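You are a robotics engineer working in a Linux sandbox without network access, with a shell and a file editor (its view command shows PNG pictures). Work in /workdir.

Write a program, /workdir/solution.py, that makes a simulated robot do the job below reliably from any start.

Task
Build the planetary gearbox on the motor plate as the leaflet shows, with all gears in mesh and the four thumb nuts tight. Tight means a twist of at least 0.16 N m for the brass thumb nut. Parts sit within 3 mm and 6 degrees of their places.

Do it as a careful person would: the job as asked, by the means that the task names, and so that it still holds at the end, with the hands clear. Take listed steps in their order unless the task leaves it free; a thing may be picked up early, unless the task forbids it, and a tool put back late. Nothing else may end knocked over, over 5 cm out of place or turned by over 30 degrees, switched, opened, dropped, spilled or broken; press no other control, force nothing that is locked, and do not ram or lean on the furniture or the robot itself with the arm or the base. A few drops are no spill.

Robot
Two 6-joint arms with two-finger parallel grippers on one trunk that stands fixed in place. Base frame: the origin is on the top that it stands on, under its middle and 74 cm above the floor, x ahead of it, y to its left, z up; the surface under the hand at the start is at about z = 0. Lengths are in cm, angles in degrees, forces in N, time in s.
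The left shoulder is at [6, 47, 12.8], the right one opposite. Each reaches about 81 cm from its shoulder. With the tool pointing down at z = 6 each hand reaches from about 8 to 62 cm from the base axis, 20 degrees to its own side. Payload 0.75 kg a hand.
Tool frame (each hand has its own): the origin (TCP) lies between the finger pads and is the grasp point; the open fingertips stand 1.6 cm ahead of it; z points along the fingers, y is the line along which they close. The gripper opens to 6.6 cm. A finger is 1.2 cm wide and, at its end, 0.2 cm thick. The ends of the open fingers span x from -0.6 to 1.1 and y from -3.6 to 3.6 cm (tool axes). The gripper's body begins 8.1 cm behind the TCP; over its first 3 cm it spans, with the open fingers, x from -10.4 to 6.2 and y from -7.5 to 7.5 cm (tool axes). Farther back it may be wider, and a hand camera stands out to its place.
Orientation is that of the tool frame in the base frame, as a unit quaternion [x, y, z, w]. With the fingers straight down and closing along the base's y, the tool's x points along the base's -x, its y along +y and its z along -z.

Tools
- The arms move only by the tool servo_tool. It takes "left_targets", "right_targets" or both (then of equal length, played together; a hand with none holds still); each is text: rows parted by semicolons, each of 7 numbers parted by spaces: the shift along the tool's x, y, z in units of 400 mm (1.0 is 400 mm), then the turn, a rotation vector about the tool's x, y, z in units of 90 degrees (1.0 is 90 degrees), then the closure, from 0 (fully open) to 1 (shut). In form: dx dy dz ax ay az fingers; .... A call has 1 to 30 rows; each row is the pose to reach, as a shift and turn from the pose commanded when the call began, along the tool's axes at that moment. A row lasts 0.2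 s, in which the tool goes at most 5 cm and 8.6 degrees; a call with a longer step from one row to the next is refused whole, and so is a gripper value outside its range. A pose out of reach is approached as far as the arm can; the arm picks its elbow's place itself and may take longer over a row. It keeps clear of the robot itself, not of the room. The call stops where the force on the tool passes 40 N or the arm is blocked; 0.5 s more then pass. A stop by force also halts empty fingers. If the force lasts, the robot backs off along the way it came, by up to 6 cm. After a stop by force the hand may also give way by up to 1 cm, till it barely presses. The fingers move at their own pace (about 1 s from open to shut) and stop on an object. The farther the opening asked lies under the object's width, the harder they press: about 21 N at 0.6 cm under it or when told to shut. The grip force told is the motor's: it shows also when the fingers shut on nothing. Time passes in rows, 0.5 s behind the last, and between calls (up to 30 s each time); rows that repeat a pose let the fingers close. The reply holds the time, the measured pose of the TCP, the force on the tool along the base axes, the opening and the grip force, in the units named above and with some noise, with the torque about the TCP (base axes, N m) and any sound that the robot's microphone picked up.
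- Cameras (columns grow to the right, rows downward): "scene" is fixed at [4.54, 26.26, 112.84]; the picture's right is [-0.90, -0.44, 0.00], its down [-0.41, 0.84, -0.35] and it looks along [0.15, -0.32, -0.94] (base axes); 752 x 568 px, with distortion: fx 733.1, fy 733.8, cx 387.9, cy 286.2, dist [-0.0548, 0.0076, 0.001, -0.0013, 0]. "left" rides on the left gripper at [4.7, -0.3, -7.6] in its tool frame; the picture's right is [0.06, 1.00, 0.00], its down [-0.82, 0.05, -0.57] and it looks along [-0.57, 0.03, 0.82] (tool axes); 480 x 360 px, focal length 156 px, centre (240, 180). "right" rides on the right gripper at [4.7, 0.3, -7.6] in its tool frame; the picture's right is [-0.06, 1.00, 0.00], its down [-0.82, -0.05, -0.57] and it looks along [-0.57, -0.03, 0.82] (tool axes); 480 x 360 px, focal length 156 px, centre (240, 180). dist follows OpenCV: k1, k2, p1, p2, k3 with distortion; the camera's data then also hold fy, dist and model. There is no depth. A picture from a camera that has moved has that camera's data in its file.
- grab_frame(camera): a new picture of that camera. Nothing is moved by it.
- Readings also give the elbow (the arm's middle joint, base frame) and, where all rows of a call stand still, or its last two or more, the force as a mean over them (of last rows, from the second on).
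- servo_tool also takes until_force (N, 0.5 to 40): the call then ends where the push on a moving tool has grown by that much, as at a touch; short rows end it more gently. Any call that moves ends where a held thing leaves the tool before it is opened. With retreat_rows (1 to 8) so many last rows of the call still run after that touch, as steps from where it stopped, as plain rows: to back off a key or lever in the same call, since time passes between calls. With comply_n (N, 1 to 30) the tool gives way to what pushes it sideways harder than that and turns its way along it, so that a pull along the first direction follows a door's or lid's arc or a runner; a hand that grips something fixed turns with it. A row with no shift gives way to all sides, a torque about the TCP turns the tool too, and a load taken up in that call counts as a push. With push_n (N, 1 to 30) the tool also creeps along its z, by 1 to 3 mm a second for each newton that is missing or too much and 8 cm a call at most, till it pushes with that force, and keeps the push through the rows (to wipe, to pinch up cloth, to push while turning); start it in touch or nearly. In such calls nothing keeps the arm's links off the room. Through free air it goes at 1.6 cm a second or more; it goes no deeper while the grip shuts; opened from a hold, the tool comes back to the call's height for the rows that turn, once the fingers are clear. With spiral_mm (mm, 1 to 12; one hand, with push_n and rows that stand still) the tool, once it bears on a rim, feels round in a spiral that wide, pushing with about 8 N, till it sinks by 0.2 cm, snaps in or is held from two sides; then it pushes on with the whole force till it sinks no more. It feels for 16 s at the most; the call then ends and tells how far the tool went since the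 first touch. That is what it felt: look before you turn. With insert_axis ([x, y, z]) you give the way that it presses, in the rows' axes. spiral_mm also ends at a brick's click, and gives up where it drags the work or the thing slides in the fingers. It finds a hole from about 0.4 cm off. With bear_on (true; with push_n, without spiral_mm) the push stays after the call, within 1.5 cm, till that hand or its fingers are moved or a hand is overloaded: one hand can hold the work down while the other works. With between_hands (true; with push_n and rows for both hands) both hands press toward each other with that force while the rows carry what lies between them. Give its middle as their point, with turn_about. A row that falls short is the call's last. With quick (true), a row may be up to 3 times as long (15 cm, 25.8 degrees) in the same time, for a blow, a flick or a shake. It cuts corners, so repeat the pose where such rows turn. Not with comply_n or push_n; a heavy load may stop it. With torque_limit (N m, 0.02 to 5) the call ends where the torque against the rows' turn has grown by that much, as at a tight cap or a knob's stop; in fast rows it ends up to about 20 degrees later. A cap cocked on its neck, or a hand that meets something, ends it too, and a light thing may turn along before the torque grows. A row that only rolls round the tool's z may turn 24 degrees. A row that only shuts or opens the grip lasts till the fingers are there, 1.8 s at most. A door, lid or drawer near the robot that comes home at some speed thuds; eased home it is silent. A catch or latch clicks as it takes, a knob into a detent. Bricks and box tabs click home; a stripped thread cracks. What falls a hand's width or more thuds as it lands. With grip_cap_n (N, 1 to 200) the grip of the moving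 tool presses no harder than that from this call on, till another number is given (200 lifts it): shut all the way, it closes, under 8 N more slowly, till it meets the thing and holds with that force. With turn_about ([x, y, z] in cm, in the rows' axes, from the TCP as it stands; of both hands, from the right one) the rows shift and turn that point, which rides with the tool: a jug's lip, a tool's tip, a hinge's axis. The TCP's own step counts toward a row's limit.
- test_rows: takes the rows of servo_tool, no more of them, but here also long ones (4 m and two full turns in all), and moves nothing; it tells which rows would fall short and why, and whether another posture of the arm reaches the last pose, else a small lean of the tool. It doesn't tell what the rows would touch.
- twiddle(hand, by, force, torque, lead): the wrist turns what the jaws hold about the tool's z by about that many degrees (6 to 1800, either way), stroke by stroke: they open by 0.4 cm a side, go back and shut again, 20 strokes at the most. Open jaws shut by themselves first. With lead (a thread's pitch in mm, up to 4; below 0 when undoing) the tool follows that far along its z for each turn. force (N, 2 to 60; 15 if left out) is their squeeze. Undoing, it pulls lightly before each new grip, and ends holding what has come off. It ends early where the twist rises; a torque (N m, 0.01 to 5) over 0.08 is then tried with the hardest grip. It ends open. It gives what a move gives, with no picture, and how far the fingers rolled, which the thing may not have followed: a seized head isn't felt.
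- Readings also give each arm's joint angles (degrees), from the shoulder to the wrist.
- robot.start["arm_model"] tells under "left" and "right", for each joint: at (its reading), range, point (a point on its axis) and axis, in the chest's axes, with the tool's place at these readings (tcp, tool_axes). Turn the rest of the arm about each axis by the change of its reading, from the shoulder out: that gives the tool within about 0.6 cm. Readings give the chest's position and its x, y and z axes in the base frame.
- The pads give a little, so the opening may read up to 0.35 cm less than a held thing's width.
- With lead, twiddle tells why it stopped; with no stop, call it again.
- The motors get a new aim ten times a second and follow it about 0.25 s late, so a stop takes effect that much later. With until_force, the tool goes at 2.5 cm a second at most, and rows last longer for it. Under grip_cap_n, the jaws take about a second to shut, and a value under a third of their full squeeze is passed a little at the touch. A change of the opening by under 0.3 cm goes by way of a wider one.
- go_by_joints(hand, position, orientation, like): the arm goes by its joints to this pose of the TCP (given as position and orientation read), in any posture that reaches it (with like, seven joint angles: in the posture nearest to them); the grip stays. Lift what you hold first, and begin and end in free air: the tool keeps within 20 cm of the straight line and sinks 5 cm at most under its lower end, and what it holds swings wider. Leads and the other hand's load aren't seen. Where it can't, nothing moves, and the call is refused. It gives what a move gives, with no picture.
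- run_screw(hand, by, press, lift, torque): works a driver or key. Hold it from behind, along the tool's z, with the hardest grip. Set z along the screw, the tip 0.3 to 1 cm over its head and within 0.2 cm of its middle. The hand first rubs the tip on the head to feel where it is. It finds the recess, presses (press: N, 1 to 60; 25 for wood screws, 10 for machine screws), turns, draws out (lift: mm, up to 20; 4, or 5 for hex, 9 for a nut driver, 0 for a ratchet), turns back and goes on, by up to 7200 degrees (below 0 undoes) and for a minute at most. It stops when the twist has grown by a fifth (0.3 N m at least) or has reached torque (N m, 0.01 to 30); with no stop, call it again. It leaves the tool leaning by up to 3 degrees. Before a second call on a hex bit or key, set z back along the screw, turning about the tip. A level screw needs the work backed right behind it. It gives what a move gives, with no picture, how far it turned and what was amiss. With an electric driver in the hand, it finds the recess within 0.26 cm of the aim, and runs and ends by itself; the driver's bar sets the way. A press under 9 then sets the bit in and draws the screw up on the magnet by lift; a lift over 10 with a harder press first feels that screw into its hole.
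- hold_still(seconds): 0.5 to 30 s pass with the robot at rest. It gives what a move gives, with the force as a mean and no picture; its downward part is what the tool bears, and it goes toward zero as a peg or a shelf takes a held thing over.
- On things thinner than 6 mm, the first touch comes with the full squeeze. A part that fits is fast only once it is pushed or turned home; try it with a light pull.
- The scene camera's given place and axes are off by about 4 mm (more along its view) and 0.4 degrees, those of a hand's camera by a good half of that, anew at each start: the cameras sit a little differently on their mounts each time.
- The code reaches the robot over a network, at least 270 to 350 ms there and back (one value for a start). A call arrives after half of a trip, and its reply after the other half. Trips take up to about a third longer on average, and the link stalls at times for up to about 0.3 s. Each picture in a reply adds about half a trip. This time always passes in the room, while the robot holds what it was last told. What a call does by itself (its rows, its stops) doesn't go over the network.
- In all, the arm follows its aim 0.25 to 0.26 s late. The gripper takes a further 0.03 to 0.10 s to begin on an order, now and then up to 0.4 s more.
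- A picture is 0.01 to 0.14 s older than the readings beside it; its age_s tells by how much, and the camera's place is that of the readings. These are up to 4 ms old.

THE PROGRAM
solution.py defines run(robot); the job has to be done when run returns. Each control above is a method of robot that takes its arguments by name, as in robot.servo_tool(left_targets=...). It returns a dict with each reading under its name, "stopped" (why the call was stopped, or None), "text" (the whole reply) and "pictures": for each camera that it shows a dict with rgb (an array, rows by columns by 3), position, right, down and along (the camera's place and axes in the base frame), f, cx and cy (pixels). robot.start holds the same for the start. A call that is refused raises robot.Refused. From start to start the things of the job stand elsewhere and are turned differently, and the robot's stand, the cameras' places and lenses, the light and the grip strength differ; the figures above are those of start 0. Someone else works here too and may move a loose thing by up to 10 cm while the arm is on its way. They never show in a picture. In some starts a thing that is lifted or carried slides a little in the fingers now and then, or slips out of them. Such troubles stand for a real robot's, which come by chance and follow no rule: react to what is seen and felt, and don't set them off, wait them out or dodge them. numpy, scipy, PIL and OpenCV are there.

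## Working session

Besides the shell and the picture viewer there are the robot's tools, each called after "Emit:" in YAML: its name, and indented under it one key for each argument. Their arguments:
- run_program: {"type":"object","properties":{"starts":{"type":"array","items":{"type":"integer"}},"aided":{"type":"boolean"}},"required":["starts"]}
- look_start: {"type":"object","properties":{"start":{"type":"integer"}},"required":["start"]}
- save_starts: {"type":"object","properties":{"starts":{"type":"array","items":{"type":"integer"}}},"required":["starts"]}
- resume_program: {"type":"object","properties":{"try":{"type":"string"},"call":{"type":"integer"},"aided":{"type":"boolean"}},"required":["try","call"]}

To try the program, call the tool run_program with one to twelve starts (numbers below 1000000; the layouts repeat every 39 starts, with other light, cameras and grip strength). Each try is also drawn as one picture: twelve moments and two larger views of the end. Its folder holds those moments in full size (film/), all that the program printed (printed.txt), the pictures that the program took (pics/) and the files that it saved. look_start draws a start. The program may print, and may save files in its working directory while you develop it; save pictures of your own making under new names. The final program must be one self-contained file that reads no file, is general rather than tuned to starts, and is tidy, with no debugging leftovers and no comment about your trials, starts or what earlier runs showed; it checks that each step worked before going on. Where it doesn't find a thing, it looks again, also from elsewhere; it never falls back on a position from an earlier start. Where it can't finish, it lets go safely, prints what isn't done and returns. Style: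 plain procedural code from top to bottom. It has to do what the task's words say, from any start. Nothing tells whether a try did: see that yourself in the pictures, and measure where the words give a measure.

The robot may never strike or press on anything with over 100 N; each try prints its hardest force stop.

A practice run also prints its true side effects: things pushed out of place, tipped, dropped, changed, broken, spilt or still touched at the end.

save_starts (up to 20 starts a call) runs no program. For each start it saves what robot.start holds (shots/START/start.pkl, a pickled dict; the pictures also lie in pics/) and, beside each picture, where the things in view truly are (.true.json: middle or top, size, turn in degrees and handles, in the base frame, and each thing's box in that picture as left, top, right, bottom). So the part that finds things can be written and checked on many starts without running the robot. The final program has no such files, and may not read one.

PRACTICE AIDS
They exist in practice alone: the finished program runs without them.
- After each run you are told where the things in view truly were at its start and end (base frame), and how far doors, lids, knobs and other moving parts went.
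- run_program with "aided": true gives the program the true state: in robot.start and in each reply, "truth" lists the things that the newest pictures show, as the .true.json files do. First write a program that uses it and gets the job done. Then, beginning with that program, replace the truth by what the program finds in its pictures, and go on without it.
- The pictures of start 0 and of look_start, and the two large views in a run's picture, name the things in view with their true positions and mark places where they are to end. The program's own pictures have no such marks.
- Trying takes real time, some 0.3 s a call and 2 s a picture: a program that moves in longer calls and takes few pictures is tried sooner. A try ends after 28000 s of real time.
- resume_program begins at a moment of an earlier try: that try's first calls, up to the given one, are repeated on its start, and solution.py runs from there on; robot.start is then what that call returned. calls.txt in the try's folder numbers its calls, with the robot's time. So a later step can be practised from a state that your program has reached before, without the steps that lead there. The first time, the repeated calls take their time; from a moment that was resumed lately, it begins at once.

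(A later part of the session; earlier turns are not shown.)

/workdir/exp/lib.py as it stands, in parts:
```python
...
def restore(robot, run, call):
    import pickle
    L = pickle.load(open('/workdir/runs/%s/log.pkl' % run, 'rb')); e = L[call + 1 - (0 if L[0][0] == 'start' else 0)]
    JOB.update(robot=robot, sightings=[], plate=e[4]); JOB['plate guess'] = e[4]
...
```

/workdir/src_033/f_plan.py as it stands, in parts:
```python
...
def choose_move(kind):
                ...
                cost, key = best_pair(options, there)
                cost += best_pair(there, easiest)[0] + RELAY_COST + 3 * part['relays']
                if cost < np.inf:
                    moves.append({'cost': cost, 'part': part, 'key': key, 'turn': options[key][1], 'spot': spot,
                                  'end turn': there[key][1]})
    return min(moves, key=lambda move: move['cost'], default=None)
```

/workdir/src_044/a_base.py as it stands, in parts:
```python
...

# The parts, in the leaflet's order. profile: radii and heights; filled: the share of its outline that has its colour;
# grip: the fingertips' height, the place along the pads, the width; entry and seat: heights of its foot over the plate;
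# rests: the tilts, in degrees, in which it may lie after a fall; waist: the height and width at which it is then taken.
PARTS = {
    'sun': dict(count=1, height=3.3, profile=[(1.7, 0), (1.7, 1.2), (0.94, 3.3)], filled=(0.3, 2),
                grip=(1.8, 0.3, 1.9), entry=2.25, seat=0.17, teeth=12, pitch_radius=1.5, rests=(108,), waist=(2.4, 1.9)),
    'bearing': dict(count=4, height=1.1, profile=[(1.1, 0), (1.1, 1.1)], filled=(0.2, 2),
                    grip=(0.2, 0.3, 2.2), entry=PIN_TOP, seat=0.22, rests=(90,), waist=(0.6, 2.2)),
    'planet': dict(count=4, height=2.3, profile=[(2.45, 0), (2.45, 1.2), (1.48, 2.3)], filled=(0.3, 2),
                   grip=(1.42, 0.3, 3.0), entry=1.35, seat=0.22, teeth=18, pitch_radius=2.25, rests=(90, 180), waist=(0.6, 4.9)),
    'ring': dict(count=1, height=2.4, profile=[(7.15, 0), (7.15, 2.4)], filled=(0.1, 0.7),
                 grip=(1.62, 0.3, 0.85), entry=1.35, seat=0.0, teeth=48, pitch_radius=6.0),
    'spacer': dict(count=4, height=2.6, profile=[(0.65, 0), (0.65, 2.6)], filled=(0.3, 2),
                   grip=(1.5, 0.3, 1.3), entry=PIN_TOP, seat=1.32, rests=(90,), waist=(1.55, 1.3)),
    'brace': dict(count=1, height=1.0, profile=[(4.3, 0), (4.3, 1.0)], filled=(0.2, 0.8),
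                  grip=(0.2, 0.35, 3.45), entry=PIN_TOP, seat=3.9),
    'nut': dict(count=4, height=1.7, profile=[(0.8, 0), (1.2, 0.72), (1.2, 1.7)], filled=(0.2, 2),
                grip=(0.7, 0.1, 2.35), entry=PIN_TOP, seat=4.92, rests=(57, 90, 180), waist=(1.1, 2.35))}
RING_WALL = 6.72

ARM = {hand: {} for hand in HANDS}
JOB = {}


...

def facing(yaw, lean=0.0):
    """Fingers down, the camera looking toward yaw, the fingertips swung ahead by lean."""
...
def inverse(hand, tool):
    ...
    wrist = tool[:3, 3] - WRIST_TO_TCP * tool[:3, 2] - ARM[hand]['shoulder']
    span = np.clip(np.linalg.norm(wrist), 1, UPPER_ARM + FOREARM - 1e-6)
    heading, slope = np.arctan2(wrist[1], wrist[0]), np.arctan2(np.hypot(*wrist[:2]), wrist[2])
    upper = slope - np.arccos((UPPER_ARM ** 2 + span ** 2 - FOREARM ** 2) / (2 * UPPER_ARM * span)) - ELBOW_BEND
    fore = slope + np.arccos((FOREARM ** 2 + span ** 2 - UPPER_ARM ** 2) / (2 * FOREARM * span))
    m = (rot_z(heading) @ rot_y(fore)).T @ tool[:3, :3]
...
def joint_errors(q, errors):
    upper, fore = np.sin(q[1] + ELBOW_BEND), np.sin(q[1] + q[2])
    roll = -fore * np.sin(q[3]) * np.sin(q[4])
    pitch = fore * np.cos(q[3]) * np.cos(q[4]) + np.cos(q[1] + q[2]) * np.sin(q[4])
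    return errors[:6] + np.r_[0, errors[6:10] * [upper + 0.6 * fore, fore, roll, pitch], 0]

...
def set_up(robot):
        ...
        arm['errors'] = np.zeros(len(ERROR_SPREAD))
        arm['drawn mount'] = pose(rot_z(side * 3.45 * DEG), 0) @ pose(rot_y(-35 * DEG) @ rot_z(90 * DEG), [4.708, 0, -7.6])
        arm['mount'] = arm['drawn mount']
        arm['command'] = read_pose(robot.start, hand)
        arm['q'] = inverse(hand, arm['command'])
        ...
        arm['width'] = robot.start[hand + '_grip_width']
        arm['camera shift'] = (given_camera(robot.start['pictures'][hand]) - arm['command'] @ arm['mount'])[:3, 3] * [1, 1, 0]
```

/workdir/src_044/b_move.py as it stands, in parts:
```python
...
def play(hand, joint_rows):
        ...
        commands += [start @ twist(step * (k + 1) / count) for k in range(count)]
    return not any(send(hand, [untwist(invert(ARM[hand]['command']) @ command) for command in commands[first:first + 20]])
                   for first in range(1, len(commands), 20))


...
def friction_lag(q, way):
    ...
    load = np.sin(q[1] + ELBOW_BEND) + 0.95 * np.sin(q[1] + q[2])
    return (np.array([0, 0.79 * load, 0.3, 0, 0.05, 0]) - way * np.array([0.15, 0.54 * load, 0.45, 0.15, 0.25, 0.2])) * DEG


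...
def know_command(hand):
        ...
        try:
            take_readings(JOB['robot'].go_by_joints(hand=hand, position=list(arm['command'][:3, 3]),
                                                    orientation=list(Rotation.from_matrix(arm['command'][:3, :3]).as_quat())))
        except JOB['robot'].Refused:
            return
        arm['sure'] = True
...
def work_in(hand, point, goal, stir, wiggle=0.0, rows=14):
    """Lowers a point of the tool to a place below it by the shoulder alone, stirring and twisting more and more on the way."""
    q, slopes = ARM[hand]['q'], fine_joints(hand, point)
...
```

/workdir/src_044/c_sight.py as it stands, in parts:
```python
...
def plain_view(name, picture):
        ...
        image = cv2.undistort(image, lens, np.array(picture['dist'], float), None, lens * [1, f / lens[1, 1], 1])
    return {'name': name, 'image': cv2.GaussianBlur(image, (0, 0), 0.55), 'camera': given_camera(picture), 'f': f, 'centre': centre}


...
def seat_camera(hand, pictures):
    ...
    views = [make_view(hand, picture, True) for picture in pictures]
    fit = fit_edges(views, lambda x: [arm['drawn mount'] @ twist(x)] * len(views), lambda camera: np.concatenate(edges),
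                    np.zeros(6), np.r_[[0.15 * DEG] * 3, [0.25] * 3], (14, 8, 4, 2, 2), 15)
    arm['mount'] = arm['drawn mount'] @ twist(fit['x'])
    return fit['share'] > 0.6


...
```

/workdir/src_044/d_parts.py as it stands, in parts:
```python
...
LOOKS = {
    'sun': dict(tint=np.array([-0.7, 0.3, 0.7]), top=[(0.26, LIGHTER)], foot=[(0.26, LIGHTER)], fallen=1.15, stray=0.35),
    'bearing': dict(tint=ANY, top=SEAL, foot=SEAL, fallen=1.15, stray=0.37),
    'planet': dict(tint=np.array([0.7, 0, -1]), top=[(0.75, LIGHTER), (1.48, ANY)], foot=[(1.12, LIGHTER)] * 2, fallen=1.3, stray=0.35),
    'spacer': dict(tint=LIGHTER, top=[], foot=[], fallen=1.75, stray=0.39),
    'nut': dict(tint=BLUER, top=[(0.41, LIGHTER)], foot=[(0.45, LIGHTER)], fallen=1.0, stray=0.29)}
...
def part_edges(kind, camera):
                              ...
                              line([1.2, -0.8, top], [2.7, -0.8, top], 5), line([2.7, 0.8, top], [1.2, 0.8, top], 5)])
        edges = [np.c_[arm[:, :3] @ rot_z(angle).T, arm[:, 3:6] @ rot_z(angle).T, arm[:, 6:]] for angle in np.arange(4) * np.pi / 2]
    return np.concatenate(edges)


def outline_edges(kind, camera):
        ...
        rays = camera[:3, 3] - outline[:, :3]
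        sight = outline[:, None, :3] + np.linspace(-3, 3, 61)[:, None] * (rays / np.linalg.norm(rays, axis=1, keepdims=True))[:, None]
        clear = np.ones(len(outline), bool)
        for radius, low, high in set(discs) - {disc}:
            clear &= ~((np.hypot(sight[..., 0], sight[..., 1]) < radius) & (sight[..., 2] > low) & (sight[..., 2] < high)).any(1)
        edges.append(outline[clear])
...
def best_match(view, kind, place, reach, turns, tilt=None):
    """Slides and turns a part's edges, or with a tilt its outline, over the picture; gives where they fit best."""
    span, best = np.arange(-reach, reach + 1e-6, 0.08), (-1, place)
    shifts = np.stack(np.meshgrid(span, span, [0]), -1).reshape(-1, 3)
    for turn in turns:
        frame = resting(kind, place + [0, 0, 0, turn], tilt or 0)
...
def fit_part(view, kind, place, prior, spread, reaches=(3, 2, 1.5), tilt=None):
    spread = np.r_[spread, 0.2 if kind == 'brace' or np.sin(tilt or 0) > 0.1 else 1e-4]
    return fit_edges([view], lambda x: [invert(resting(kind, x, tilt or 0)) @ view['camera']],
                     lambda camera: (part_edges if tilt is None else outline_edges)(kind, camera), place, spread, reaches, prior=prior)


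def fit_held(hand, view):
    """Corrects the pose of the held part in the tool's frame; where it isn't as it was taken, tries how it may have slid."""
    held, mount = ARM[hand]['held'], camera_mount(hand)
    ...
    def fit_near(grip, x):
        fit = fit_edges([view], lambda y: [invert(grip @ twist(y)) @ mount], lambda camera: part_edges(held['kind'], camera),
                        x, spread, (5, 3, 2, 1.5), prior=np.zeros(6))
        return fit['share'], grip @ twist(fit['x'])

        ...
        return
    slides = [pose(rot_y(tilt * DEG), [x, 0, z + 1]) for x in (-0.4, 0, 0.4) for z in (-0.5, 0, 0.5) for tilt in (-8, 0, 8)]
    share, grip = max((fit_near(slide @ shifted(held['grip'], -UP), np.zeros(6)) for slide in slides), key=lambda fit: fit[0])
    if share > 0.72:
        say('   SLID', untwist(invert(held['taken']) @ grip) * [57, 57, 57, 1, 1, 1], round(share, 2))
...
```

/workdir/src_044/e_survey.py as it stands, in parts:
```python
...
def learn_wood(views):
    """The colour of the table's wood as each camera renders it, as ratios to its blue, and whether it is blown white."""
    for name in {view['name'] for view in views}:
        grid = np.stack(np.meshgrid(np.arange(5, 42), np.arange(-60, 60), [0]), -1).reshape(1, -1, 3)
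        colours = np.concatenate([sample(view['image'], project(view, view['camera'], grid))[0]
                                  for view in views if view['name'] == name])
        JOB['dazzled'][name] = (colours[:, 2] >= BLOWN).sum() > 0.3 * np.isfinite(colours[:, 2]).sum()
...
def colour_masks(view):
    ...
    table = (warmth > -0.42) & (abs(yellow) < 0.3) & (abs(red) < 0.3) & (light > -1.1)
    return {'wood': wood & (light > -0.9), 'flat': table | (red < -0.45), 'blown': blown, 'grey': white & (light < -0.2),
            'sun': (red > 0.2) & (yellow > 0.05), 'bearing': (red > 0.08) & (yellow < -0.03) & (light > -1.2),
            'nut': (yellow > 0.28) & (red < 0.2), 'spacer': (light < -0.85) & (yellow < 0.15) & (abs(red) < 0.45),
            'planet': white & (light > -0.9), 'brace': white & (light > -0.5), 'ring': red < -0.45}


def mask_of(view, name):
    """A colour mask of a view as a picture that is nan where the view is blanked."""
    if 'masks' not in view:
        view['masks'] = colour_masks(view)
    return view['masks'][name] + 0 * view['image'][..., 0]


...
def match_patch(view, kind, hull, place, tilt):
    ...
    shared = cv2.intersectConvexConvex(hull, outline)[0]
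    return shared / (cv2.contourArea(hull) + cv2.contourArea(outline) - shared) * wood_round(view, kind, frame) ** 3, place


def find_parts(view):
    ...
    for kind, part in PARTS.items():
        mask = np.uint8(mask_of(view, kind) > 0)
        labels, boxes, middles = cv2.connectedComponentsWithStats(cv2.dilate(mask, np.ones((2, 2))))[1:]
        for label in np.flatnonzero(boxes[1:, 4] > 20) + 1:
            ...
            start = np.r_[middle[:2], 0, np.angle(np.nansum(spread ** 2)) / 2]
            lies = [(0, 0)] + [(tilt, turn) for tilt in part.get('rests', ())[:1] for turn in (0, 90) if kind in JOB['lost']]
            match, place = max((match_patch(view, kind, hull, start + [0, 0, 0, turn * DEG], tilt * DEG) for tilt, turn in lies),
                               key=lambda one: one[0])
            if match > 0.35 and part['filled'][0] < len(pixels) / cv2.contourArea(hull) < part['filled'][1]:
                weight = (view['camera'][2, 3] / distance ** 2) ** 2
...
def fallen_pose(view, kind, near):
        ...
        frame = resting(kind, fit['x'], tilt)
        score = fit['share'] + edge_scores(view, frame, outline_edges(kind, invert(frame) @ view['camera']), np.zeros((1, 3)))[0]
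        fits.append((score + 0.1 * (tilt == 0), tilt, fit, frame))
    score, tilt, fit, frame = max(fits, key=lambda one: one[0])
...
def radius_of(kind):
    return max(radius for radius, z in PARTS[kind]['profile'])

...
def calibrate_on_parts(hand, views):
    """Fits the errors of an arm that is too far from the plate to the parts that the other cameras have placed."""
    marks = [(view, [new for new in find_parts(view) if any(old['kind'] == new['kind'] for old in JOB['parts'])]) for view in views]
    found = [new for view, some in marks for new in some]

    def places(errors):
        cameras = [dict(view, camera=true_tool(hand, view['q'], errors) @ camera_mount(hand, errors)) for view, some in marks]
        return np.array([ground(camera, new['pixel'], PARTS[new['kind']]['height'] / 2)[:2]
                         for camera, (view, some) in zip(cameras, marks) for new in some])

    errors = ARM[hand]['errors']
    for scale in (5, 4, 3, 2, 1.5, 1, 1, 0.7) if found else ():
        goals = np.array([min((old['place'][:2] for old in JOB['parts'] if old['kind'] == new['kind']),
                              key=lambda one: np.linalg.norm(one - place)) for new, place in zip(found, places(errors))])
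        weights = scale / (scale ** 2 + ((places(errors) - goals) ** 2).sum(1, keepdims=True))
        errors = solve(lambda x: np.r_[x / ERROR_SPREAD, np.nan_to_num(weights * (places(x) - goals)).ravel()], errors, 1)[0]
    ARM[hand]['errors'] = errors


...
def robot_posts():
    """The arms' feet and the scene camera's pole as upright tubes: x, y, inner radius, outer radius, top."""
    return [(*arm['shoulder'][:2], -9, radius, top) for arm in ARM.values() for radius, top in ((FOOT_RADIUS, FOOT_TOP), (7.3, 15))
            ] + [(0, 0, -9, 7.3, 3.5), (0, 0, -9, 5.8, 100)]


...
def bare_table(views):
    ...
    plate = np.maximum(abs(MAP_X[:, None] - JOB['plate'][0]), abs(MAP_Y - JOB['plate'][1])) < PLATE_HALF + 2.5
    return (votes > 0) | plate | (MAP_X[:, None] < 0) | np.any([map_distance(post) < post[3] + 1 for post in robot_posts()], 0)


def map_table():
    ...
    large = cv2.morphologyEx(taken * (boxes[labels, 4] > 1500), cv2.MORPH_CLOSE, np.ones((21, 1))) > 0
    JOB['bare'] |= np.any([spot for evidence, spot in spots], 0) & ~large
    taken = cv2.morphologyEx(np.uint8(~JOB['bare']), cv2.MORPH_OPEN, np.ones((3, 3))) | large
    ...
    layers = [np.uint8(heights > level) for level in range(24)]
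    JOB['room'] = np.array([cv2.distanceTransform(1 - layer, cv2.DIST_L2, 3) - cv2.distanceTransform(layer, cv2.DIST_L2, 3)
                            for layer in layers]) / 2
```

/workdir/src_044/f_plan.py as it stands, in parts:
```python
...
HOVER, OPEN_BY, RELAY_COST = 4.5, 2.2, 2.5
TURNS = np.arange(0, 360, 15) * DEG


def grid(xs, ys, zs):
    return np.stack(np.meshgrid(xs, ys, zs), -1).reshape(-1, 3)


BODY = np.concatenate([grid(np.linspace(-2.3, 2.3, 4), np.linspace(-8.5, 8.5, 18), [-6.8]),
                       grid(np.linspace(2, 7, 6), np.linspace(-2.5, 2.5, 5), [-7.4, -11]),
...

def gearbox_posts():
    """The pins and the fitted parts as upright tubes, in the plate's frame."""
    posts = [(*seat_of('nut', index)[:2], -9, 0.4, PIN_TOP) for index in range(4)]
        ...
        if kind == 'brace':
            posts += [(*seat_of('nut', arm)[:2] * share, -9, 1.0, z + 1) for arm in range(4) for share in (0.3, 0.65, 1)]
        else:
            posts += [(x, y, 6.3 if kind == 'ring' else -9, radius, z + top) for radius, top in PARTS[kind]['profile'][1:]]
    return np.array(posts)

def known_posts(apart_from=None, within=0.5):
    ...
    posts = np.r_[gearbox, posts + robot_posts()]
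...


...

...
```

```bash
cd /workdir && cat > /tmp/e5.py <<'E'
import sys; sys.path.insert(0,'/tmp')
from ed import sub
f='a_base.py'
s=open('/workdir/src/'+f).read()
i,j=s.index("# The parts, in the leaflet's order."),s.index("RING_WALL = 6.72")
s=s[:i]+'''# The parts, in the leaflet's order.
# profile: radii and heights. filled: the share of its outline that has its colour.
# grip: the fingertips' height, the place along the pads, the width.
# entry and seat: the heights of its foot over the plate where it begins to go in, and where it ends.
# rests: the tilts, in degrees, in which it may lie after a fall. waist: the height and width at which it is then taken.
PARTS = {
    'sun': dict(count=1, height=3.3, profile=[(1.7, 0), (1.7, 1.2), (0.94, 3.3)], filled=(0.3, 2),
                grip=(1.8, 0.3, 1.9), entry=2.25, seat=0.17, rests=(108,), waist=(2.4, 1.9),
                teeth=12, pitch_radius=1.5),
    'bearing': dict(count=4, height=1.1, profile=[(1.1, 0), (1.1, 1.1)], filled=(0.2, 2),
                    grip=(0.2, 0.3, 2.2), entry=PIN_TOP, seat=0.22, rests=(90,), waist=(0.6, 2.2)),
    'planet': dict(count=4, height=2.3, profile=[(2.45, 0), (2.45, 1.2), (1.48, 2.3)], filled=(0.3, 2),
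                   grip=(1.42, 0.3, 3.0), entry=1.35, seat=0.22, rests=(90, 180), waist=(0.6, 4.9),
                   teeth=18, pitch_radius=2.25),
    'ring': dict(count=1, height=2.4, profile=[(7.15, 0), (7.15, 2.4)], filled=(0.1, 0.7),
                 grip=(1.62, 0.3, 0.85), entry=1.35, seat=0.0, teeth=48, pitch_radius=6.0),
    'spacer': dict(count=4, height=2.6, profile=[(0.65, 0), (0.65, 2.6)], filled=(0.3, 2),
                   grip=(1.5, 0.3, 1.3), entry=PIN_TOP, seat=1.32, rests=(90,), waist=(1.55, 1.3)),
    'brace': dict(count=1, height=1.0, profile=[(4.3, 0), (4.3, 1.0)], filled=(0.2, 0.8),
                  grip=(0.2, 0.35, 3.45), entry=PIN_TOP, seat=3.9),
    'nut': dict(count=4, height=1.7, profile=[(0.8, 0), (1.2, 0.72), (1.2, 1.7)], filled=(0.2, 2),
                grip=(0.7, 0.1, 2.35), entry=PIN_TOP, seat=4.92, rests=(57, 90, 180), waist=(1.1, 2.35))}
'''+s[j:]
open('/workdir/src/'+f,'w').write(s)
sub(f,"""ARM = {hand: {} for hand in HANDS}
JOB = {}
""","""# What is known of each arm, and of the table and the job, as the work goes on.
ARM = {hand: {} for hand in HANDS}
JOB = {}
""")
sub(f,"""    span = np.clip(np.linalg.norm(wrist), 1, UPPER_ARM + FOREARM - 1e-6)""","""    reach = np.clip(np.linalg.norm(wrist), 1, UPPER_ARM + FOREARM - 1e-6)""")
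sub(f,"(UPPER_ARM ** 2 + span ** 2 - FOREARM ** 2) / (2 * UPPER_ARM * span)","(UPPER_ARM ** 2 + reach ** 2 - FOREARM ** 2) / (2 * UPPER_ARM * reach)")
sub(f,"(FOREARM ** 2 + span ** 2 - UPPER_ARM ** 2) / (2 * FOREARM * span)","(FOREARM ** 2 + reach ** 2 - UPPER_ARM ** 2) / (2 * FOREARM * reach)")
sub(f,"    roll = -fore *","    swivel = -fore *")
sub(f,"fore, roll, pitch]","fore, swivel, pitch]")
sub(f,"""        arm['drawn mount'] = pose(rot_z(side * 3.45 * DEG), 0) @ pose(rot_y(-35 * DEG) @ rot_z(90 * DEG), [4.708, 0, -7.6])
        arm['mount'] = arm['drawn mount']
""","""        arm['mount'] = pose(rot_z(side * 3.45 * DEG), 0) @ pose(rot_y(-35 * DEG) @ rot_z(90 * DEG), [4.708, 0, -7.6])
        arm['drawn mount'] = arm['mount']
""")
sub(f,"""        arm['camera shift'] = (given_camera(robot.start['pictures'][hand]) - arm['command'] @ arm['mount'])[:3, 3] * [1, 1, 0]
""","""        camera = given_camera(robot.start['pictures'][hand])
        arm['camera shift'] = (camera - arm['command'] @ arm['mount'])[:3, 3] * [1, 1, 0]
""")
f='b_move.py'
sub(f,"""    return not any(send(hand, [untwist(invert(ARM[hand]['command']) @ command) for command in commands[first:first + 20]])
                   for first in range(1, len(commands), 20))
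""","""    for first in range(1, len(commands), 20):
        if send(hand, [untwist(invert(ARM[hand]['command']) @ command) for command in commands[first:first + 20]]):
            return False
    return True
""")
sub(f,"""    return (np.array([0, 0.79 * load, 0.3, 0, 0.05, 0]) - way * np.array([0.15, 0.54 * load, 0.45, 0.15, 0.25, 0.2])) * DEG
""","""    weight, friction = np.array([0, 0.79 * load, 0.3, 0, 0.05, 0]), np.array([0.15, 0.54 * load, 0.45, 0.15, 0.25, 0.2])
    return (weight - way * friction) * DEG
""")
sub(f,"""        try:
            take_readings(JOB['robot'].go_by_joints(hand=hand, position=list(arm['command'][:3, 3]),
                                                    orientation=list(Rotation.from_matrix(arm['command'][:3, :3]).as_quat())))
""","""        position, orientation = arm['command'][:3, 3], Rotation.from_matrix(arm['command'][:3, :3]).as_quat()
        try:
            take_readings(JOB['robot'].go_by_joints(hand=hand, position=list(position), orientation=list(orientation)))
""")
sub(f,'''"""Lowers a point of the tool to a place below it by the shoulder alone, stirring and twisting more and more on the way."""''','''"""Lowers a point of the tool to a place below it, stirring and twisting more and more on the way."""''')
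f='c_sight.py'
sub(f,"""    return {'name': name, 'image': cv2.GaussianBlur(image, (0, 0), 0.55), 'camera': given_camera(picture), 'f': f, 'centre': centre}
""","""    image = cv2.GaussianBlur(image, (0, 0), 0.55)
    return {'name': name, 'image': image, 'camera': given_camera(picture), 'f': f, 'centre': centre}
""")
sub(f,"""lambda camera: np.concatenate(edges),""","""lambda _: np.concatenate(edges),""")
sub(f,"""    arm['mount'] = arm['drawn mount'] @ twist(fit['x'])
    return fit['share'] > 0.6
""","""    arm['mount'] = arm['drawn mount'] @ twist(fit['x'])
""")
f='d_parts.py'
sub(f,"""    'sun': dict(tint=np.array([-0.7, 0.3, 0.7]), top=[(0.26, LIGHTER)], foot=[(0.26, LIGHTER)], fallen=1.15, stray=0.35),""","""    'sun': dict(tint=np.array([-0.7, 0.3, 0.7]), top=[(0.26, LIGHTER)], foot=[(0.26, LIGHTER)],
                fallen=1.15, stray=0.35),""")
sub(f,"""foot=[(1.12, LIGHTER)] * 2, fallen=1.3""","""foot=[(1.12, LIGHTER)] * 2,
                   fallen=1.3""")
sub(f,"""        edges = [np.c_[arm[:, :3] @ rot_z(angle).T, arm[:, 3:6] @ rot_z(angle).T, arm[:, 6:]] for angle in np.arange(4) * np.pi / 2]
""","""        edges = [np.c_[arm[:, :3] @ rot_z(angle).T, arm[:, 3:6] @ rot_z(angle).T, arm[:, 6:]]
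                 for angle in np.arange(4) * np.pi / 2]
""")
sub(f,"""        sight = outline[:, None, :3] + np.linspace(-3, 3, 61)[:, None] * (rays / np.linalg.norm(rays, axis=1, keepdims=True))[:, None]
""","""        rays /= np.linalg.norm(rays, axis=1, keepdims=True)
        x, y, z = np.moveaxis(outline[:, None, :3] + np.linspace(-3, 3, 61)[:, None] * rays[:, None], -1, 0)
""")
sub(f,"""~((np.hypot(sight[..., 0], sight[..., 1]) < radius) & (sight[..., 2] > low) & (sight[..., 2] < high)).any(1)""","""~((np.hypot(x, y) < radius) & (z > low) & (z < high)).any(1)""")
sub(f,"""    span, best = np.arange(-reach, reach + 1e-6, 0.08), (-1, place)
    shifts = np.stack(np.meshgrid(span, span, [0]), -1).reshape(-1, 3)
""","""    steps, best = np.arange(-reach, reach + 1e-6, 0.08), (-1, place)
    shifts = grid(steps, steps, [0])
""")
sub(f,"""    return fit_edges([view], lambda x: [invert(resting(kind, x, tilt or 0)) @ view['camera']],
                     lambda camera: (part_edges if tilt is None else outline_edges)(kind, camera), place, spread, reaches, prior=prior)
""","""    edges = part_edges if tilt is None else outline_edges
    return fit_edges([view], lambda x: [invert(resting(kind, x, tilt or 0)) @ view['camera']],
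                     lambda camera: edges(kind, camera), place, spread, reaches, prior=prior)
""")
sub(f,'''"""Corrects the pose of the held part in the tool's frame; where it isn't as it was taken, tries how it may have slid."""''','''"""Corrects the held part's pose in the tool's frame; if it isn't as it was taken, tries how it may have slid."""''')
sub(f,"""        fit = fit_edges([view], lambda y: [invert(grip @ twist(y)) @ mount], lambda camera: part_edges(held['kind'], camera),
                        x, spread, (5, 3, 2, 1.5), prior=np.zeros(6))
""","""        fit = fit_edges([view], lambda y: [invert(grip @ twist(y)) @ mount],
                        lambda camera: part_edges(held['kind'], camera), x, spread, (5, 3, 2, 1.5), prior=np.zeros(6))
""")
sub(f,"""    slides = [pose(rot_y(tilt * DEG), [x, 0, z + 1]) for x in (-0.4, 0, 0.4) for z in (-0.5, 0, 0.5) for tilt in (-8, 0, 8)]
    share, grip = max((fit_near(slide @ shifted(held['grip'], -UP), np.zeros(6)) for slide in slides), key=lambda fit: fit[0])
""","""    slides = [pose(rot_y(tilt * DEG), [x, 0, z + 1]) @ shifted(held['grip'], -UP)
              for x in (-0.4, 0, 0.4) for z in (-0.5, 0, 0.5) for tilt in (-8, 0, 8)]
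    share, grip = max((fit_near(slide, np.zeros(6)) for slide in slides), key=lambda fit: fit[0])
""")
sub('f_plan.py',"""def grid(xs, ys, zs):
    return np.stack(np.meshgrid(xs, ys, zs), -1).reshape(-1, 3)


BODY""","""# Points on the gripper's body and its camera, in the tool's frame.
BODY""")
sub('f_plan.py',"""TURNS = np.arange(0, 360, 15) * DEG


# Points""","""TURNS = np.arange(0, 360, 15) * DEG

# Points""")
sub('a_base.py',"""def facing(yaw""","""def grid(xs, ys, zs):
    return np.stack(np.meshgrid(xs, ys, zs), -1).reshape(-1, 3)


def facing(yaw""")
f='e_survey.py'
sub(f,'''"""The colour of the table's wood as each camera renders it, as ratios to its blue, and whether it is blown white."""
    for name in {view['name'] for view in views}:
        grid = np.stack(np.meshgrid(np.arange(5, 42), np.arange(-60, 60), [0]), -1).reshape(1, -1, 3)
        colours = np.concatenate([sample(view['image'], project(view, view['camera'], grid))[0]
''','''"""The colour of the table's wood as each camera renders it, as ratios to its blue, and whether it is blown."""
    points = grid(np.arange(5, 42), np.arange(-60, 60), [0])[None]
    for name in {view['name'] for view in views}:
        colours = np.concatenate([sample(view['image'], project(view, view['camera'], points))[0]
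''')
sub(f,"""    return {'wood': wood & (light > -0.9), 'flat': table | (red < -0.45), 'blown': blown, 'grey': white & (light < -0.2),
            'sun': (red > 0.2) & (yellow > 0.05), 'bearing': (red > 0.08) & (yellow < -0.03) & (light > -1.2),
            'nut': (yellow > 0.28) & (red < 0.2), 'spacer': (light < -0.85) & (yellow < 0.15) & (abs(red) < 0.45),
            'planet': white & (light > -0.9), 'brace': white & (light > -0.5), 'ring': red < -0.45}
""","""    return {'wood': wood & (light > -0.9),
            'flat': table | (red < -0.45),
            'blown': blown,
            'grey': white & (light < -0.2),
            'sun': (red > 0.2) & (yellow > 0.05),
            'bearing': (red > 0.08) & (yellow < -0.03) & (light > -1.2),
            'planet': white & (light > -0.9),
            'ring': red < -0.45,
            'spacer': (light < -0.85) & (yellow < 0.15) & (abs(red) < 0.45),
            'brace': white & (light > -0.5),
            'nut': (yellow > 0.28) & (red < 0.2)}
""")
sub(f,"""    return shared / (cv2.contourArea(hull) + cv2.contourArea(outline) - shared) * wood_round(view, kind, frame) ** 3, place
""","""    overlap = shared / (cv2.contourArea(hull) + cv2.contourArea(outline) - shared)
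    return overlap * wood_round(view, kind, frame) ** 3, place
""")
sub(f,"""            lies = [(0, 0)] + [(tilt, turn) for tilt in part.get('rests', ())[:1] for turn in (0, 90) if kind in JOB['lost']]
            match, place = max((match_patch(view, kind, hull, start + [0, 0, 0, turn * DEG], tilt * DEG) for tilt, turn in lies),
                               key=lambda one: one[0])
""","""            match, place = max((match_patch(view, kind, hull, start + [0, 0, 0, turn * DEG], tilt * DEG)
                                for tilt, turn in lies), key=lambda one: one[0])
""")
sub(f,"""        mask = np.uint8(mask_of(view, kind) > 0)
""","""        tilts = part.get('rests', ())[:1] if kind in JOB['lost'] else ()
        lies = [(0, 0)] + [(tilt, turn) for tilt in tilts for turn in (0, 90)]
        mask = np.uint8(mask_of(view, kind) > 0)
""")
sub(f,"""        score = fit['share'] + edge_scores(view, frame, outline_edges(kind, invert(frame) @ view['camera']), np.zeros((1, 3)))[0]
""","""        edges = outline_edges(kind, invert(frame) @ view['camera'])
        score = fit['share'] + edge_scores(view, frame, edges, np.zeros((1, 3)))[0]
""")
sub(f,"max(radius for radius, z in PARTS[kind]['profile'])","max(radius for radius, _ in PARTS[kind]['profile'])")
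sub(f,"""    marks = [(view, [new for new in find_parts(view) if any(old['kind'] == new['kind'] for old in JOB['parts'])]) for view in views]
    found = [new for view, some in marks for new in some]

    def places(errors):
        cameras = [dict(view, camera=true_tool(hand, view['q'], errors) @ camera_mount(hand, errors)) for view, some in marks]
        return np.array([ground(camera, new['pixel'], PARTS[new['kind']]['height'] / 2)[:2]
                         for camera, (view, some) in zip(cameras, marks) for new in some])

    errors = ARM[hand]['errors']
    for scale in (5, 4, 3, 2, 1.5, 1, 1, 0.7) if found else ():
        goals = np.array([min((old['place'][:2] for old in JOB['parts'] if old['kind'] == new['kind']),
                              key=lambda one: np.linalg.norm(one - place)) for new, place in zip(found, places(errors))])
        weights = scale / (scale ** 2 + ((places(errors) - goals) ** 2).sum(1, keepdims=True))
        errors = solve(lambda x: np.r_[x / ERROR_SPREAD, np.nan_to_num(weights * (places(x) - goals)).ravel()], errors, 1)[0]
    ARM[hand]['errors'] = errors
""","""    known = {kind: [part['place'][:2] for part in JOB['parts'] if part['kind'] == kind] for kind in PARTS}
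    marks = [[new for new in find_parts(view) if known[new['kind']]] for view in views]
    found = [new for some in marks for new in some]

    def places(errors):
        moved = [dict(view, camera=true_tool(hand, view['q'], errors) @ camera_mount(hand, errors)) for view in views]
        return np.array([ground(view, new['pixel'], PARTS[new['kind']]['height'] / 2)[:2]
                         for view, some in zip(moved, marks) for new in some])

    x = ARM[hand]['errors']
    for scale in (5, 4, 3, 2, 1.5, 1, 1, 0.7) if found else ():
        goals = np.array([min(known[new['kind']], key=lambda one: np.linalg.norm(one - place))
                          for new, place in zip(found, places(x))])
        weights = scale / (scale ** 2 + ((places(x) - goals) ** 2).sum(1, keepdims=True))
        x, _ = solve(lambda y: np.r_[y / ERROR_SPREAD, np.nan_to_num(weights * (places(y) - goals)).ravel()], x, 1)
    ARM[hand]['errors'] = x
""")
sub(f,"""    return [(*arm['shoulder'][:2], -9, radius, top) for arm in ARM.values() for radius, top in ((FOOT_RADIUS, FOOT_TOP), (7.3, 15))
            ] + [(0, 0, -9, 7.3, 3.5), (0, 0, -9, 5.8, 100)]
""","""    feet = [(*arm['shoulder'][:2], -9, radius, top)
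            for arm in ARM.values() for radius, top in ((FOOT_RADIUS, FOOT_TOP), (7.3, 15))]
    return feet + [(0, 0, -9, 7.3, 3.5), (0, 0, -9, 5.8, 100)]
""")
sub(f,"""    return (votes > 0) | plate | (MAP_X[:, None] < 0) | np.any([map_distance(post) < post[3] + 1 for post in robot_posts()], 0)
""","""    robot = (MAP_X[:, None] < 0) | np.any([map_distance(post) < post[3] + 1 for post in robot_posts()], 0)
    return (votes > 0) | plate | robot
""")
sub(f,"""    JOB['room'] = np.array([cv2.distanceTransform(1 - layer, cv2.DIST_L2, 3) - cv2.distanceTransform(layer, cv2.DIST_L2, 3)
                            for layer in layers]) / 2
""","""    JOB['room'] = np.array([cv2.distanceTransform(1 - layer, cv2.DIST_L2, 3)
                            - cv2.distanceTransform(layer, cv2.DIST_L2, 3) for layer in layers]) / 2
""")
sub(f,"[spot for evidence, spot in spots], 0)","[spot for _, spot in spots], 0)")
f='f_plan.py'
sub(f,"""            posts += [(*seat_of('nut', arm)[:2] * share, -9, 1.0, z + 1) for arm in range(4) for share in (0.3, 0.65, 1)]
        else:
            posts += [(x, y, 6.3 if kind == 'ring' else -9, radius, z + top) for radius, top in PARTS[kind]['profile'][1:]]
""","""            posts += [(*seat_of('nut', k)[:2] * share, -9, 1.0, z + 1) for k in range(4) for share in (0.3, 0.65, 1)]
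        else:
            posts += part_posts(kind, x, y, z)
""")
sub(f,'''def gearbox_posts():
    """The pins and the fitted parts as upright tubes, in the plate's frame."""''','''def part_posts(kind, x, y, z):
    """A part that stands at this place as upright tubes."""
    return [(x, y, 6.3 if kind == 'ring' else -9, radius, z + top) for radius, top in PARTS[kind]['profile'][1:]]


def gearbox_posts():
    """The pins and the fitted parts as upright tubes, in the plate's frame."""''')
sub(f,"""    posts = [(*part['place'][:2], 6.3 if part['kind'] == 'ring' else -9, radius, part['place'][2] + top)
             for part in JOB['parts'] if part['evidence'] > 0.3 for radius, top in PARTS[part['kind']]['profile'][1:]]
""","""    posts = [post for part in JOB['parts'] if part['evidence'] > 0.3
             for post in part_posts(part['kind'], *part['place'])]
""")
sub(f,"""    return pose(rotation, np.array([0, side * RING_WALL, tip + 0.5 * abs(np.sin(lean * DEG))]) - rotation @ [along, 0, TIP])
""","""    tips = np.array([0, side * RING_WALL, tip + 0.5 * abs(np.sin(lean * DEG))])
    return pose(rotation, tips - rotation @ [along, 0, TIP])
""")
sub(f,"""    q = joints_for(hand, tool) if longest < LONGEST_SPAN else JOINT_LIMITS[0]
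    return 0.3 * max(longest - 58.5, 0) + 0.15 * q[5] ** 2 if ((q > JOINT_LIMITS[0]) & (q < JOINT_LIMITS[1])).all() else np.inf
""","""    if longest >= LONGEST_SPAN:
        return np.inf
    q = joints_for(hand, tool)
    allowed = ((q > JOINT_LIMITS[0]) & (q < JOINT_LIMITS[1])).all()
    return 0.3 * max(longest - 58.5, 0) + 0.15 * q[5] ** 2 if allowed else np.inf
""")
sub(f,"""    for style in [(lean, side) for lean in (0, 10, -10, 20, -20, 30, -30, 40) for side in ((-1, 1) if kind == 'ring' else (0,))]:
""","""    sides = (-1, 1) if kind == 'ring' else (0,)
    for style in [(lean, side) for lean in (0, 10, -10, 20, -20, 30, -30, 40) for side in sides]:
""")
sub(f,"""    options = grasp_options(part['kind'], part['place'], np.angle(part['arms']) / 4 if part['kind'] == 'brace' else np.arctan2(y, x))
""","""    first_turn = np.angle(part['arms']) / 4 if part['kind'] == 'brace' else np.arctan2(y, x)
    options = grasp_options(part['kind'], part['place'], first_turn)
""")
sub(f,"""        for side, lean, swing in ((0, -50, 95), (0, -35, 80), (0, -15, 60), (0, 10, 35), (1, 43, 95), (1, 25, 60), (1, 0, 35)):
""","""        for side, lean, swing in RIGHTINGS:
""")
sub(f,"""TURNS = np.arange(0, 360, 15) * DEG
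""","""TURNS = np.arange(0, 360, 15) * DEG

# To stand a fallen part up: the end from which the hand comes, its lean, and how far it can then swing.
RIGHTINGS = ((0, -50, 95), (0, -35, 80), (0, -15, 60), (0, 10, 35), (1, 43, 95), (1, 25, 60), (1, 0, 35))
""")
sub(f,"""                moves.append({'cost': shared + strain(key[0], tool, 4) + doubt(part, key), 'part': part, 'key': key, 'turn': turn,
                              'hold': invert(frame) @ tool, 'tilt': tilt - swing, 'spots': []})
""","""                moves.append({'cost': shared + strain(key[0], tool, 4) + doubt(part, key), 'part': part, 'key': key,
                              'turn': turn, 'hold': invert(frame) @ tool, 'tilt': tilt - swing, 'spots': []})
""")
sub(f,"""                moves.append({'cost': cost, 'part': part, 'key': key, 'turn': options[key][1], 'hold': grasp(kind, key[1]),
                              'index': index, 'end turn': seats[index][key][1]})
""","""                moves.append({'cost': cost, 'part': part, 'key': key, 'turn': options[key][1],
                              'hold': grasp(kind, key[1]), 'index': index, 'end turn': seats[index][key][1]})
""")
sub(f,"""                    moves.append({'cost': cost + best_pair(there, easiest)[0] + RELAY_COST + 3 * part['relays'], 'part': part,
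                                  'key': key, 'turn': options[key][1], 'hold': grasp(kind, key[1]), 'spots': [spot]})
""","""                    cost += best_pair(there, easiest)[0] + RELAY_COST + 3 * part['relays']
                    moves.append({'cost': cost, 'part': part, 'key': key, 'turn': options[key][1],
                                  'hold': grasp(kind, key[1]), 'spots': [spot]})
""")
f='g_start.py'
sub(f,"""    for viewpoint in ((0, 19, 0, 0), (1, 16, 70, 0), (1, 16, -70, 0), (3, 16, 0, 20), (12, 24, 0, 0), (2, 18, 35, -10), (2, 18, -35, 10)):
""","""    for viewpoint in PLATE_VIEWS:
""")
sub(f,"""(35, 46, 10))
""","""(35, 46, 10))

# Where it looks at the plate from: how far back, how high, yaw and lean.
PLATE_VIEWS = ((0, 19, 0, 0), (1, 16, 70, 0), (1, 16, -70, 0), (3, 16, 0, 20), (12, 24, 0, 0),
               (2, 18, 35, -10), (2, 18, -35, 10))
""")
f='g_stray.py'
sub(f,"""    span, shades = np.arange(-7.5, 7.6, 0.3), []
    spots = grid(span, span, np.arange(0.6, 6.1, 0.3))
""","""    steps, shades = np.arange(-7.5, 7.6, 0.3), []
    spots = grid(steps, steps, np.arange(0.6, 6.1, 0.3))
    tint = np.float32([-0.6, 1.6, -1] if kind == 'bearing' else LOOKS[kind]['tint'])
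""")
sub(f,"""        shade = cv2.GaussianBlur(view['image'] @ np.float32([-0.6, 1.6, -1] if kind == 'bearing' else LOOKS[kind]['tint']), (0, 0), 3)
        shade = np.concatenate([sample(shade, project(view, view['camera'], some)[None])[0] for some in np.array_split(spots, 4)])
""","""        image, pixels = cv2.GaussianBlur(view['image'] @ tint, (0, 0), 3), project(view, view['camera'], spots)
        shade = np.concatenate([sample(image, some[None])[0] for some in np.array_split(pixels, 4)])
""")
sub(f,'''"""Tries a part with each of these tilts and turns at the places round this one; gives the score, middle, tilt and turn of the best."""
    span = np.arange(-2, 3) * step
    shifts, best = grid(span, span, span), (-1,)
''','''"""Tries a part with these tilts and turns round this place; gives the best one's score, middle, tilt and turn."""
    steps = np.arange(-2, 3) * step
    shifts, best = grid(steps, steps, steps), (-1,)
''')
sub(f,"""polar(radius * share, TURNS[::4], z) for radius, z in PARTS[kind]['profile'] for share""","""polar(radius * share, TURNS[::4], z)
                           for radius, z in PARTS[kind]['profile'] for share""")
sub(f,'''"""The score, middle, tilt and turn in the plate's frame of the best match for a part that lies loose on the gearbox."""''','''"""The best match for a part that lies loose on the gearbox: score, middle, tilt and turn, in the plate's frame."""''')
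sub(f,"        score, middle, tilt, turn = best_lie(views, kind, spot","        _, middle, tilt, turn = best_lie(views, kind, spot")
sub(f,'''"""The cost, the tool's pose in the part's frame and the opening of the best grasp of a part that has this pose on the gearbox."""''','''"""The best grasp of a part that has this pose on the gearbox: cost, the tool's pose in its frame, and opening."""''')
sub(f,"""            grasps.append((12 * (tight ** 2).sum() + 3 * skew ** 2 + abs(lean) / 60 - depth + strain(hand, tool, 6), invert(frame) @ tool, opening))
""","""            cost = 12 * (tight ** 2).sum() + 3 * skew ** 2 + abs(lean) / 60 - depth + strain(hand, tool, 6)
            grasps.append((cost, invert(frame) @ tool, opening))
""")
f='h_job.py'
sub(f,"""    spread = 0.08 if tilt or JOB['dazzled'][view['name']] else 0.2 if close else 0.25 if view['name'] in JOB['placers'] else 0.6
""","""    if tilt or JOB['dazzled'][view['name']]:
        spread = 0.08
    else:
        spread = 0.2 if close else 0.25 if view['name'] in JOB['placers'] else 0.6
""")
sub(f,"""    fit, level = (fit_part(view, kind, start, place * [1, 1, not tilt, 1], [1, 1, one], tilt=tilt) for one in (spread, 0.05))
""","""    prior = place * [1, 1, not tilt, 1]
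    fit, level = (fit_part(view, kind, start, prior, [1, 1, height], tilt=tilt) for height in (spread, 0.05))
""")
sub(f,"""    if not travel(hand, within_reach(hand, resting(kind, listed, part['tilt']) @ move['hold'] @ pose(np.eye(3), -UP * HOVER))):
""","""    above = resting(kind, listed, part['tilt']) @ move['hold'] @ pose(np.eye(3), -UP * HOVER)
    if not travel(hand, within_reach(hand, above)):
""")
sub(f,'''"""Sets the held part on the first of these spots, or else the nearest bare one, that suits its grip; lists it there."""''','''"""Sets the held part on the first of these spots, or of the bare ones, that suits its grip; lists it there."""''')
sub(f,"""            JOB['parts'].append(dict(loose_part(kind, place, 20, 1e-3, np.exp(4j * TURNS[costs.argmin()])), relays=relays))
""","""            JOB['parts'].append(dict(loose_part(kind, place, 20, 1e-3, np.exp(4j * TURNS[best])), relays=relays))
""")
sub(f,"""        frame = frames[costs.argmin()]
""","""        best = costs.argmin()
        frame = frames[best]
""")
sub(f,"if holds(hand) and costs.min() < 8 and","if holds(hand) and costs[best] < limit and")
sub(f,"""    for spot in [*spots, *free_spots(kind, [hand], tool_now(hand)[:3, 3])]:
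""","""    spots = [*spots, *free_spots(kind, [hand], tool_now(hand)[:3, 3])]
    for limit, spot in [(limit, spot) for limit in (8, 40) for spot in spots]:
""")
sub(f,'''"""The held part's foot: how far it is off its seat's axis along the plate's x and y, and how high above the plate."""''','''"""How far the held part's foot is off its seat's axis along the plate's x and y, and how high above the plate."""''')
sub(f,"""    frames = [over_seat(hand, move, max(0.8 - 1.4 * share, -0.1)) @ pose(rot_z(10 * DEG * np.sin(4 * np.pi * share)), 0) for share in shares]
""","""    frames = [over_seat(hand, move, max(0.8 - 1.4 * share, -0.1)) @ pose(rot_z(10 * DEG * np.sin(4 * np.pi * share)), 0)
              for share in shares]
""")
sub(f,'''"""Looks at a part that has been let go; gives how far it stands over its seat, or None if the picture doesn't tell."""''','''"""Looks at a part that has been let go; gives how far it stands over its seat, or None if that isn't seen."""''')
sub(f,'''"""Fits the held part and checks it; takes it again where it doesn't sit. False if it is lost or still in the hand."""''','''"""Fits the held part and checks it; takes it again if it doesn't sit. False if it is lost or still in the hand."""''')
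sub(f,"sum(done == kind for done, index in JOB['built'])","sum(done == kind for done, _ in JOB['built'])")
s=open('/workdir/src/'+f).read()
s=s[:s.index('def run(robot):')]+'''def build():
    if not get_ready():
        print('The motor plate was not found.')
        return
    for kind in PARTS:
        if not fit_all(kind):
            return


def clear_hands():
    """Sets down whatever is still held, and draws the hands back."""
    for hand in HANDS:
        if holds(hand):
            put_down(hand)
    take_turn(None)


def run(robot):
    set_up(robot)
    for step in (build, clear_hands):
        try:
            step()
        except (robot.Refused, ValueError, cv2.error) as trouble:
            say(traceback.format_exc())
            print('The work had to stop:', trouble)
    left = ['%d %s' % (count_left(kind), kind) for kind in PARTS if count_left(kind)]
    print('Not fitted: ' + ', '.join(left) if left else 'The gearbox is built and its four nuts are tight.')
'''
open('/workdir/src/'+f,'w').write(s)
E
python /tmp/e5.py && ./final.sh && python tools/lint.py; grep -n "say(" solution.py | head; python -c "
import numpy as np; print(np.linalg.LinAlgError.__mro__)"
```

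```text
1850 solution.py
keys once ['down', 'along', 'point', 'chest position', 'stopped', 'out of reach', 'rgb', 'cx', 'cy', 'fy', 's view where the arm', 's edges lie on the picture', 's pose in the tool', 'ij', 's frame the gearbox doesn', 't there as listed or isn', 's foot is off its seat', 'torque']
long []
(<class 'numpy.linalg.LinAlgError'>, <class 'ValueError'>, <class 'Exception'>, <class 'BaseException'>, <class 'object'>)
```

```bash
cd /workdir && cat > tools/replay.py <<'E'
"""replays a dev run's replies to solution.py and reports the first call that differs"""
import sys,pickle,time,numpy as np,cv2
def num(v):
    return np.array(v.replace(';',' ').split(),float) if isinstance(v,str) and v[:1] in '-0123456789' else v
class Differs(BaseException): pass
for run in sys.argv[1:]:
    L=pickle.load(open('/workdir/runs/%s/log.pkl'%run,'rb')); G={}
    exec(compile(open('/workdir/solution.py').read(),'solution','exec'),G)
    class Robot:
        class Refused(Exception): pass
        start=L[0][2]; n=0
        def __getattr__(s,name):
            def f(**k):
                s.n+=1; nm,kk,r=L[s.n][:3]
                same=nm==name and set(k)==set(kk) and all((np.shape(num(k[a]))==np.shape(num(kk[a])) and np.allclose(num(k[a]),num(kk[a]),atol=2e-4)) if not isinstance(num(k[a]),str) else k[a]==kk[a] for a in k)
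                if not same: raise Differs('call %d %s / %s'%(s.n,name,nm))
                r={a:b for a,b in r.items() if a!='truth'}
                if r.get('pictures'): r['pictures']={c:dict(p,rgb=cv2.imdecode(p['rgb'],1)) for c,p in r['pictures'].items()}
                return r
            return f
    R=Robot(); t=time.time()
    try: G['run'](R); print(run,'same',R.n,'of',len(L)-1,round(time.time()-t))
    except Differs as e: print(run,'DIFFERS',e)
E
(python tools/replay.py 044_start112 044_start120 2>&1 | tail -5) & (python tools/replay.py 044_start111 044_start125 2>&1 | tail -5); wait
```

```text
The gearbox is built and its four nuts are tight.
044_start111 same 649 of 649 39
The gearbox is built and its four nuts are tight.
044_start125 same 662 of 662 38
The gearbox is built and its four nuts are tight.
044_start112 same 693 of 693 45
The gearbox is built and its four nuts are tight.
044_start120 same 625 of 625 35
```

```bash
cd /workdir && cp -r src src_045 && cp solution.py solution_045.py
```

```text
(no output)
```

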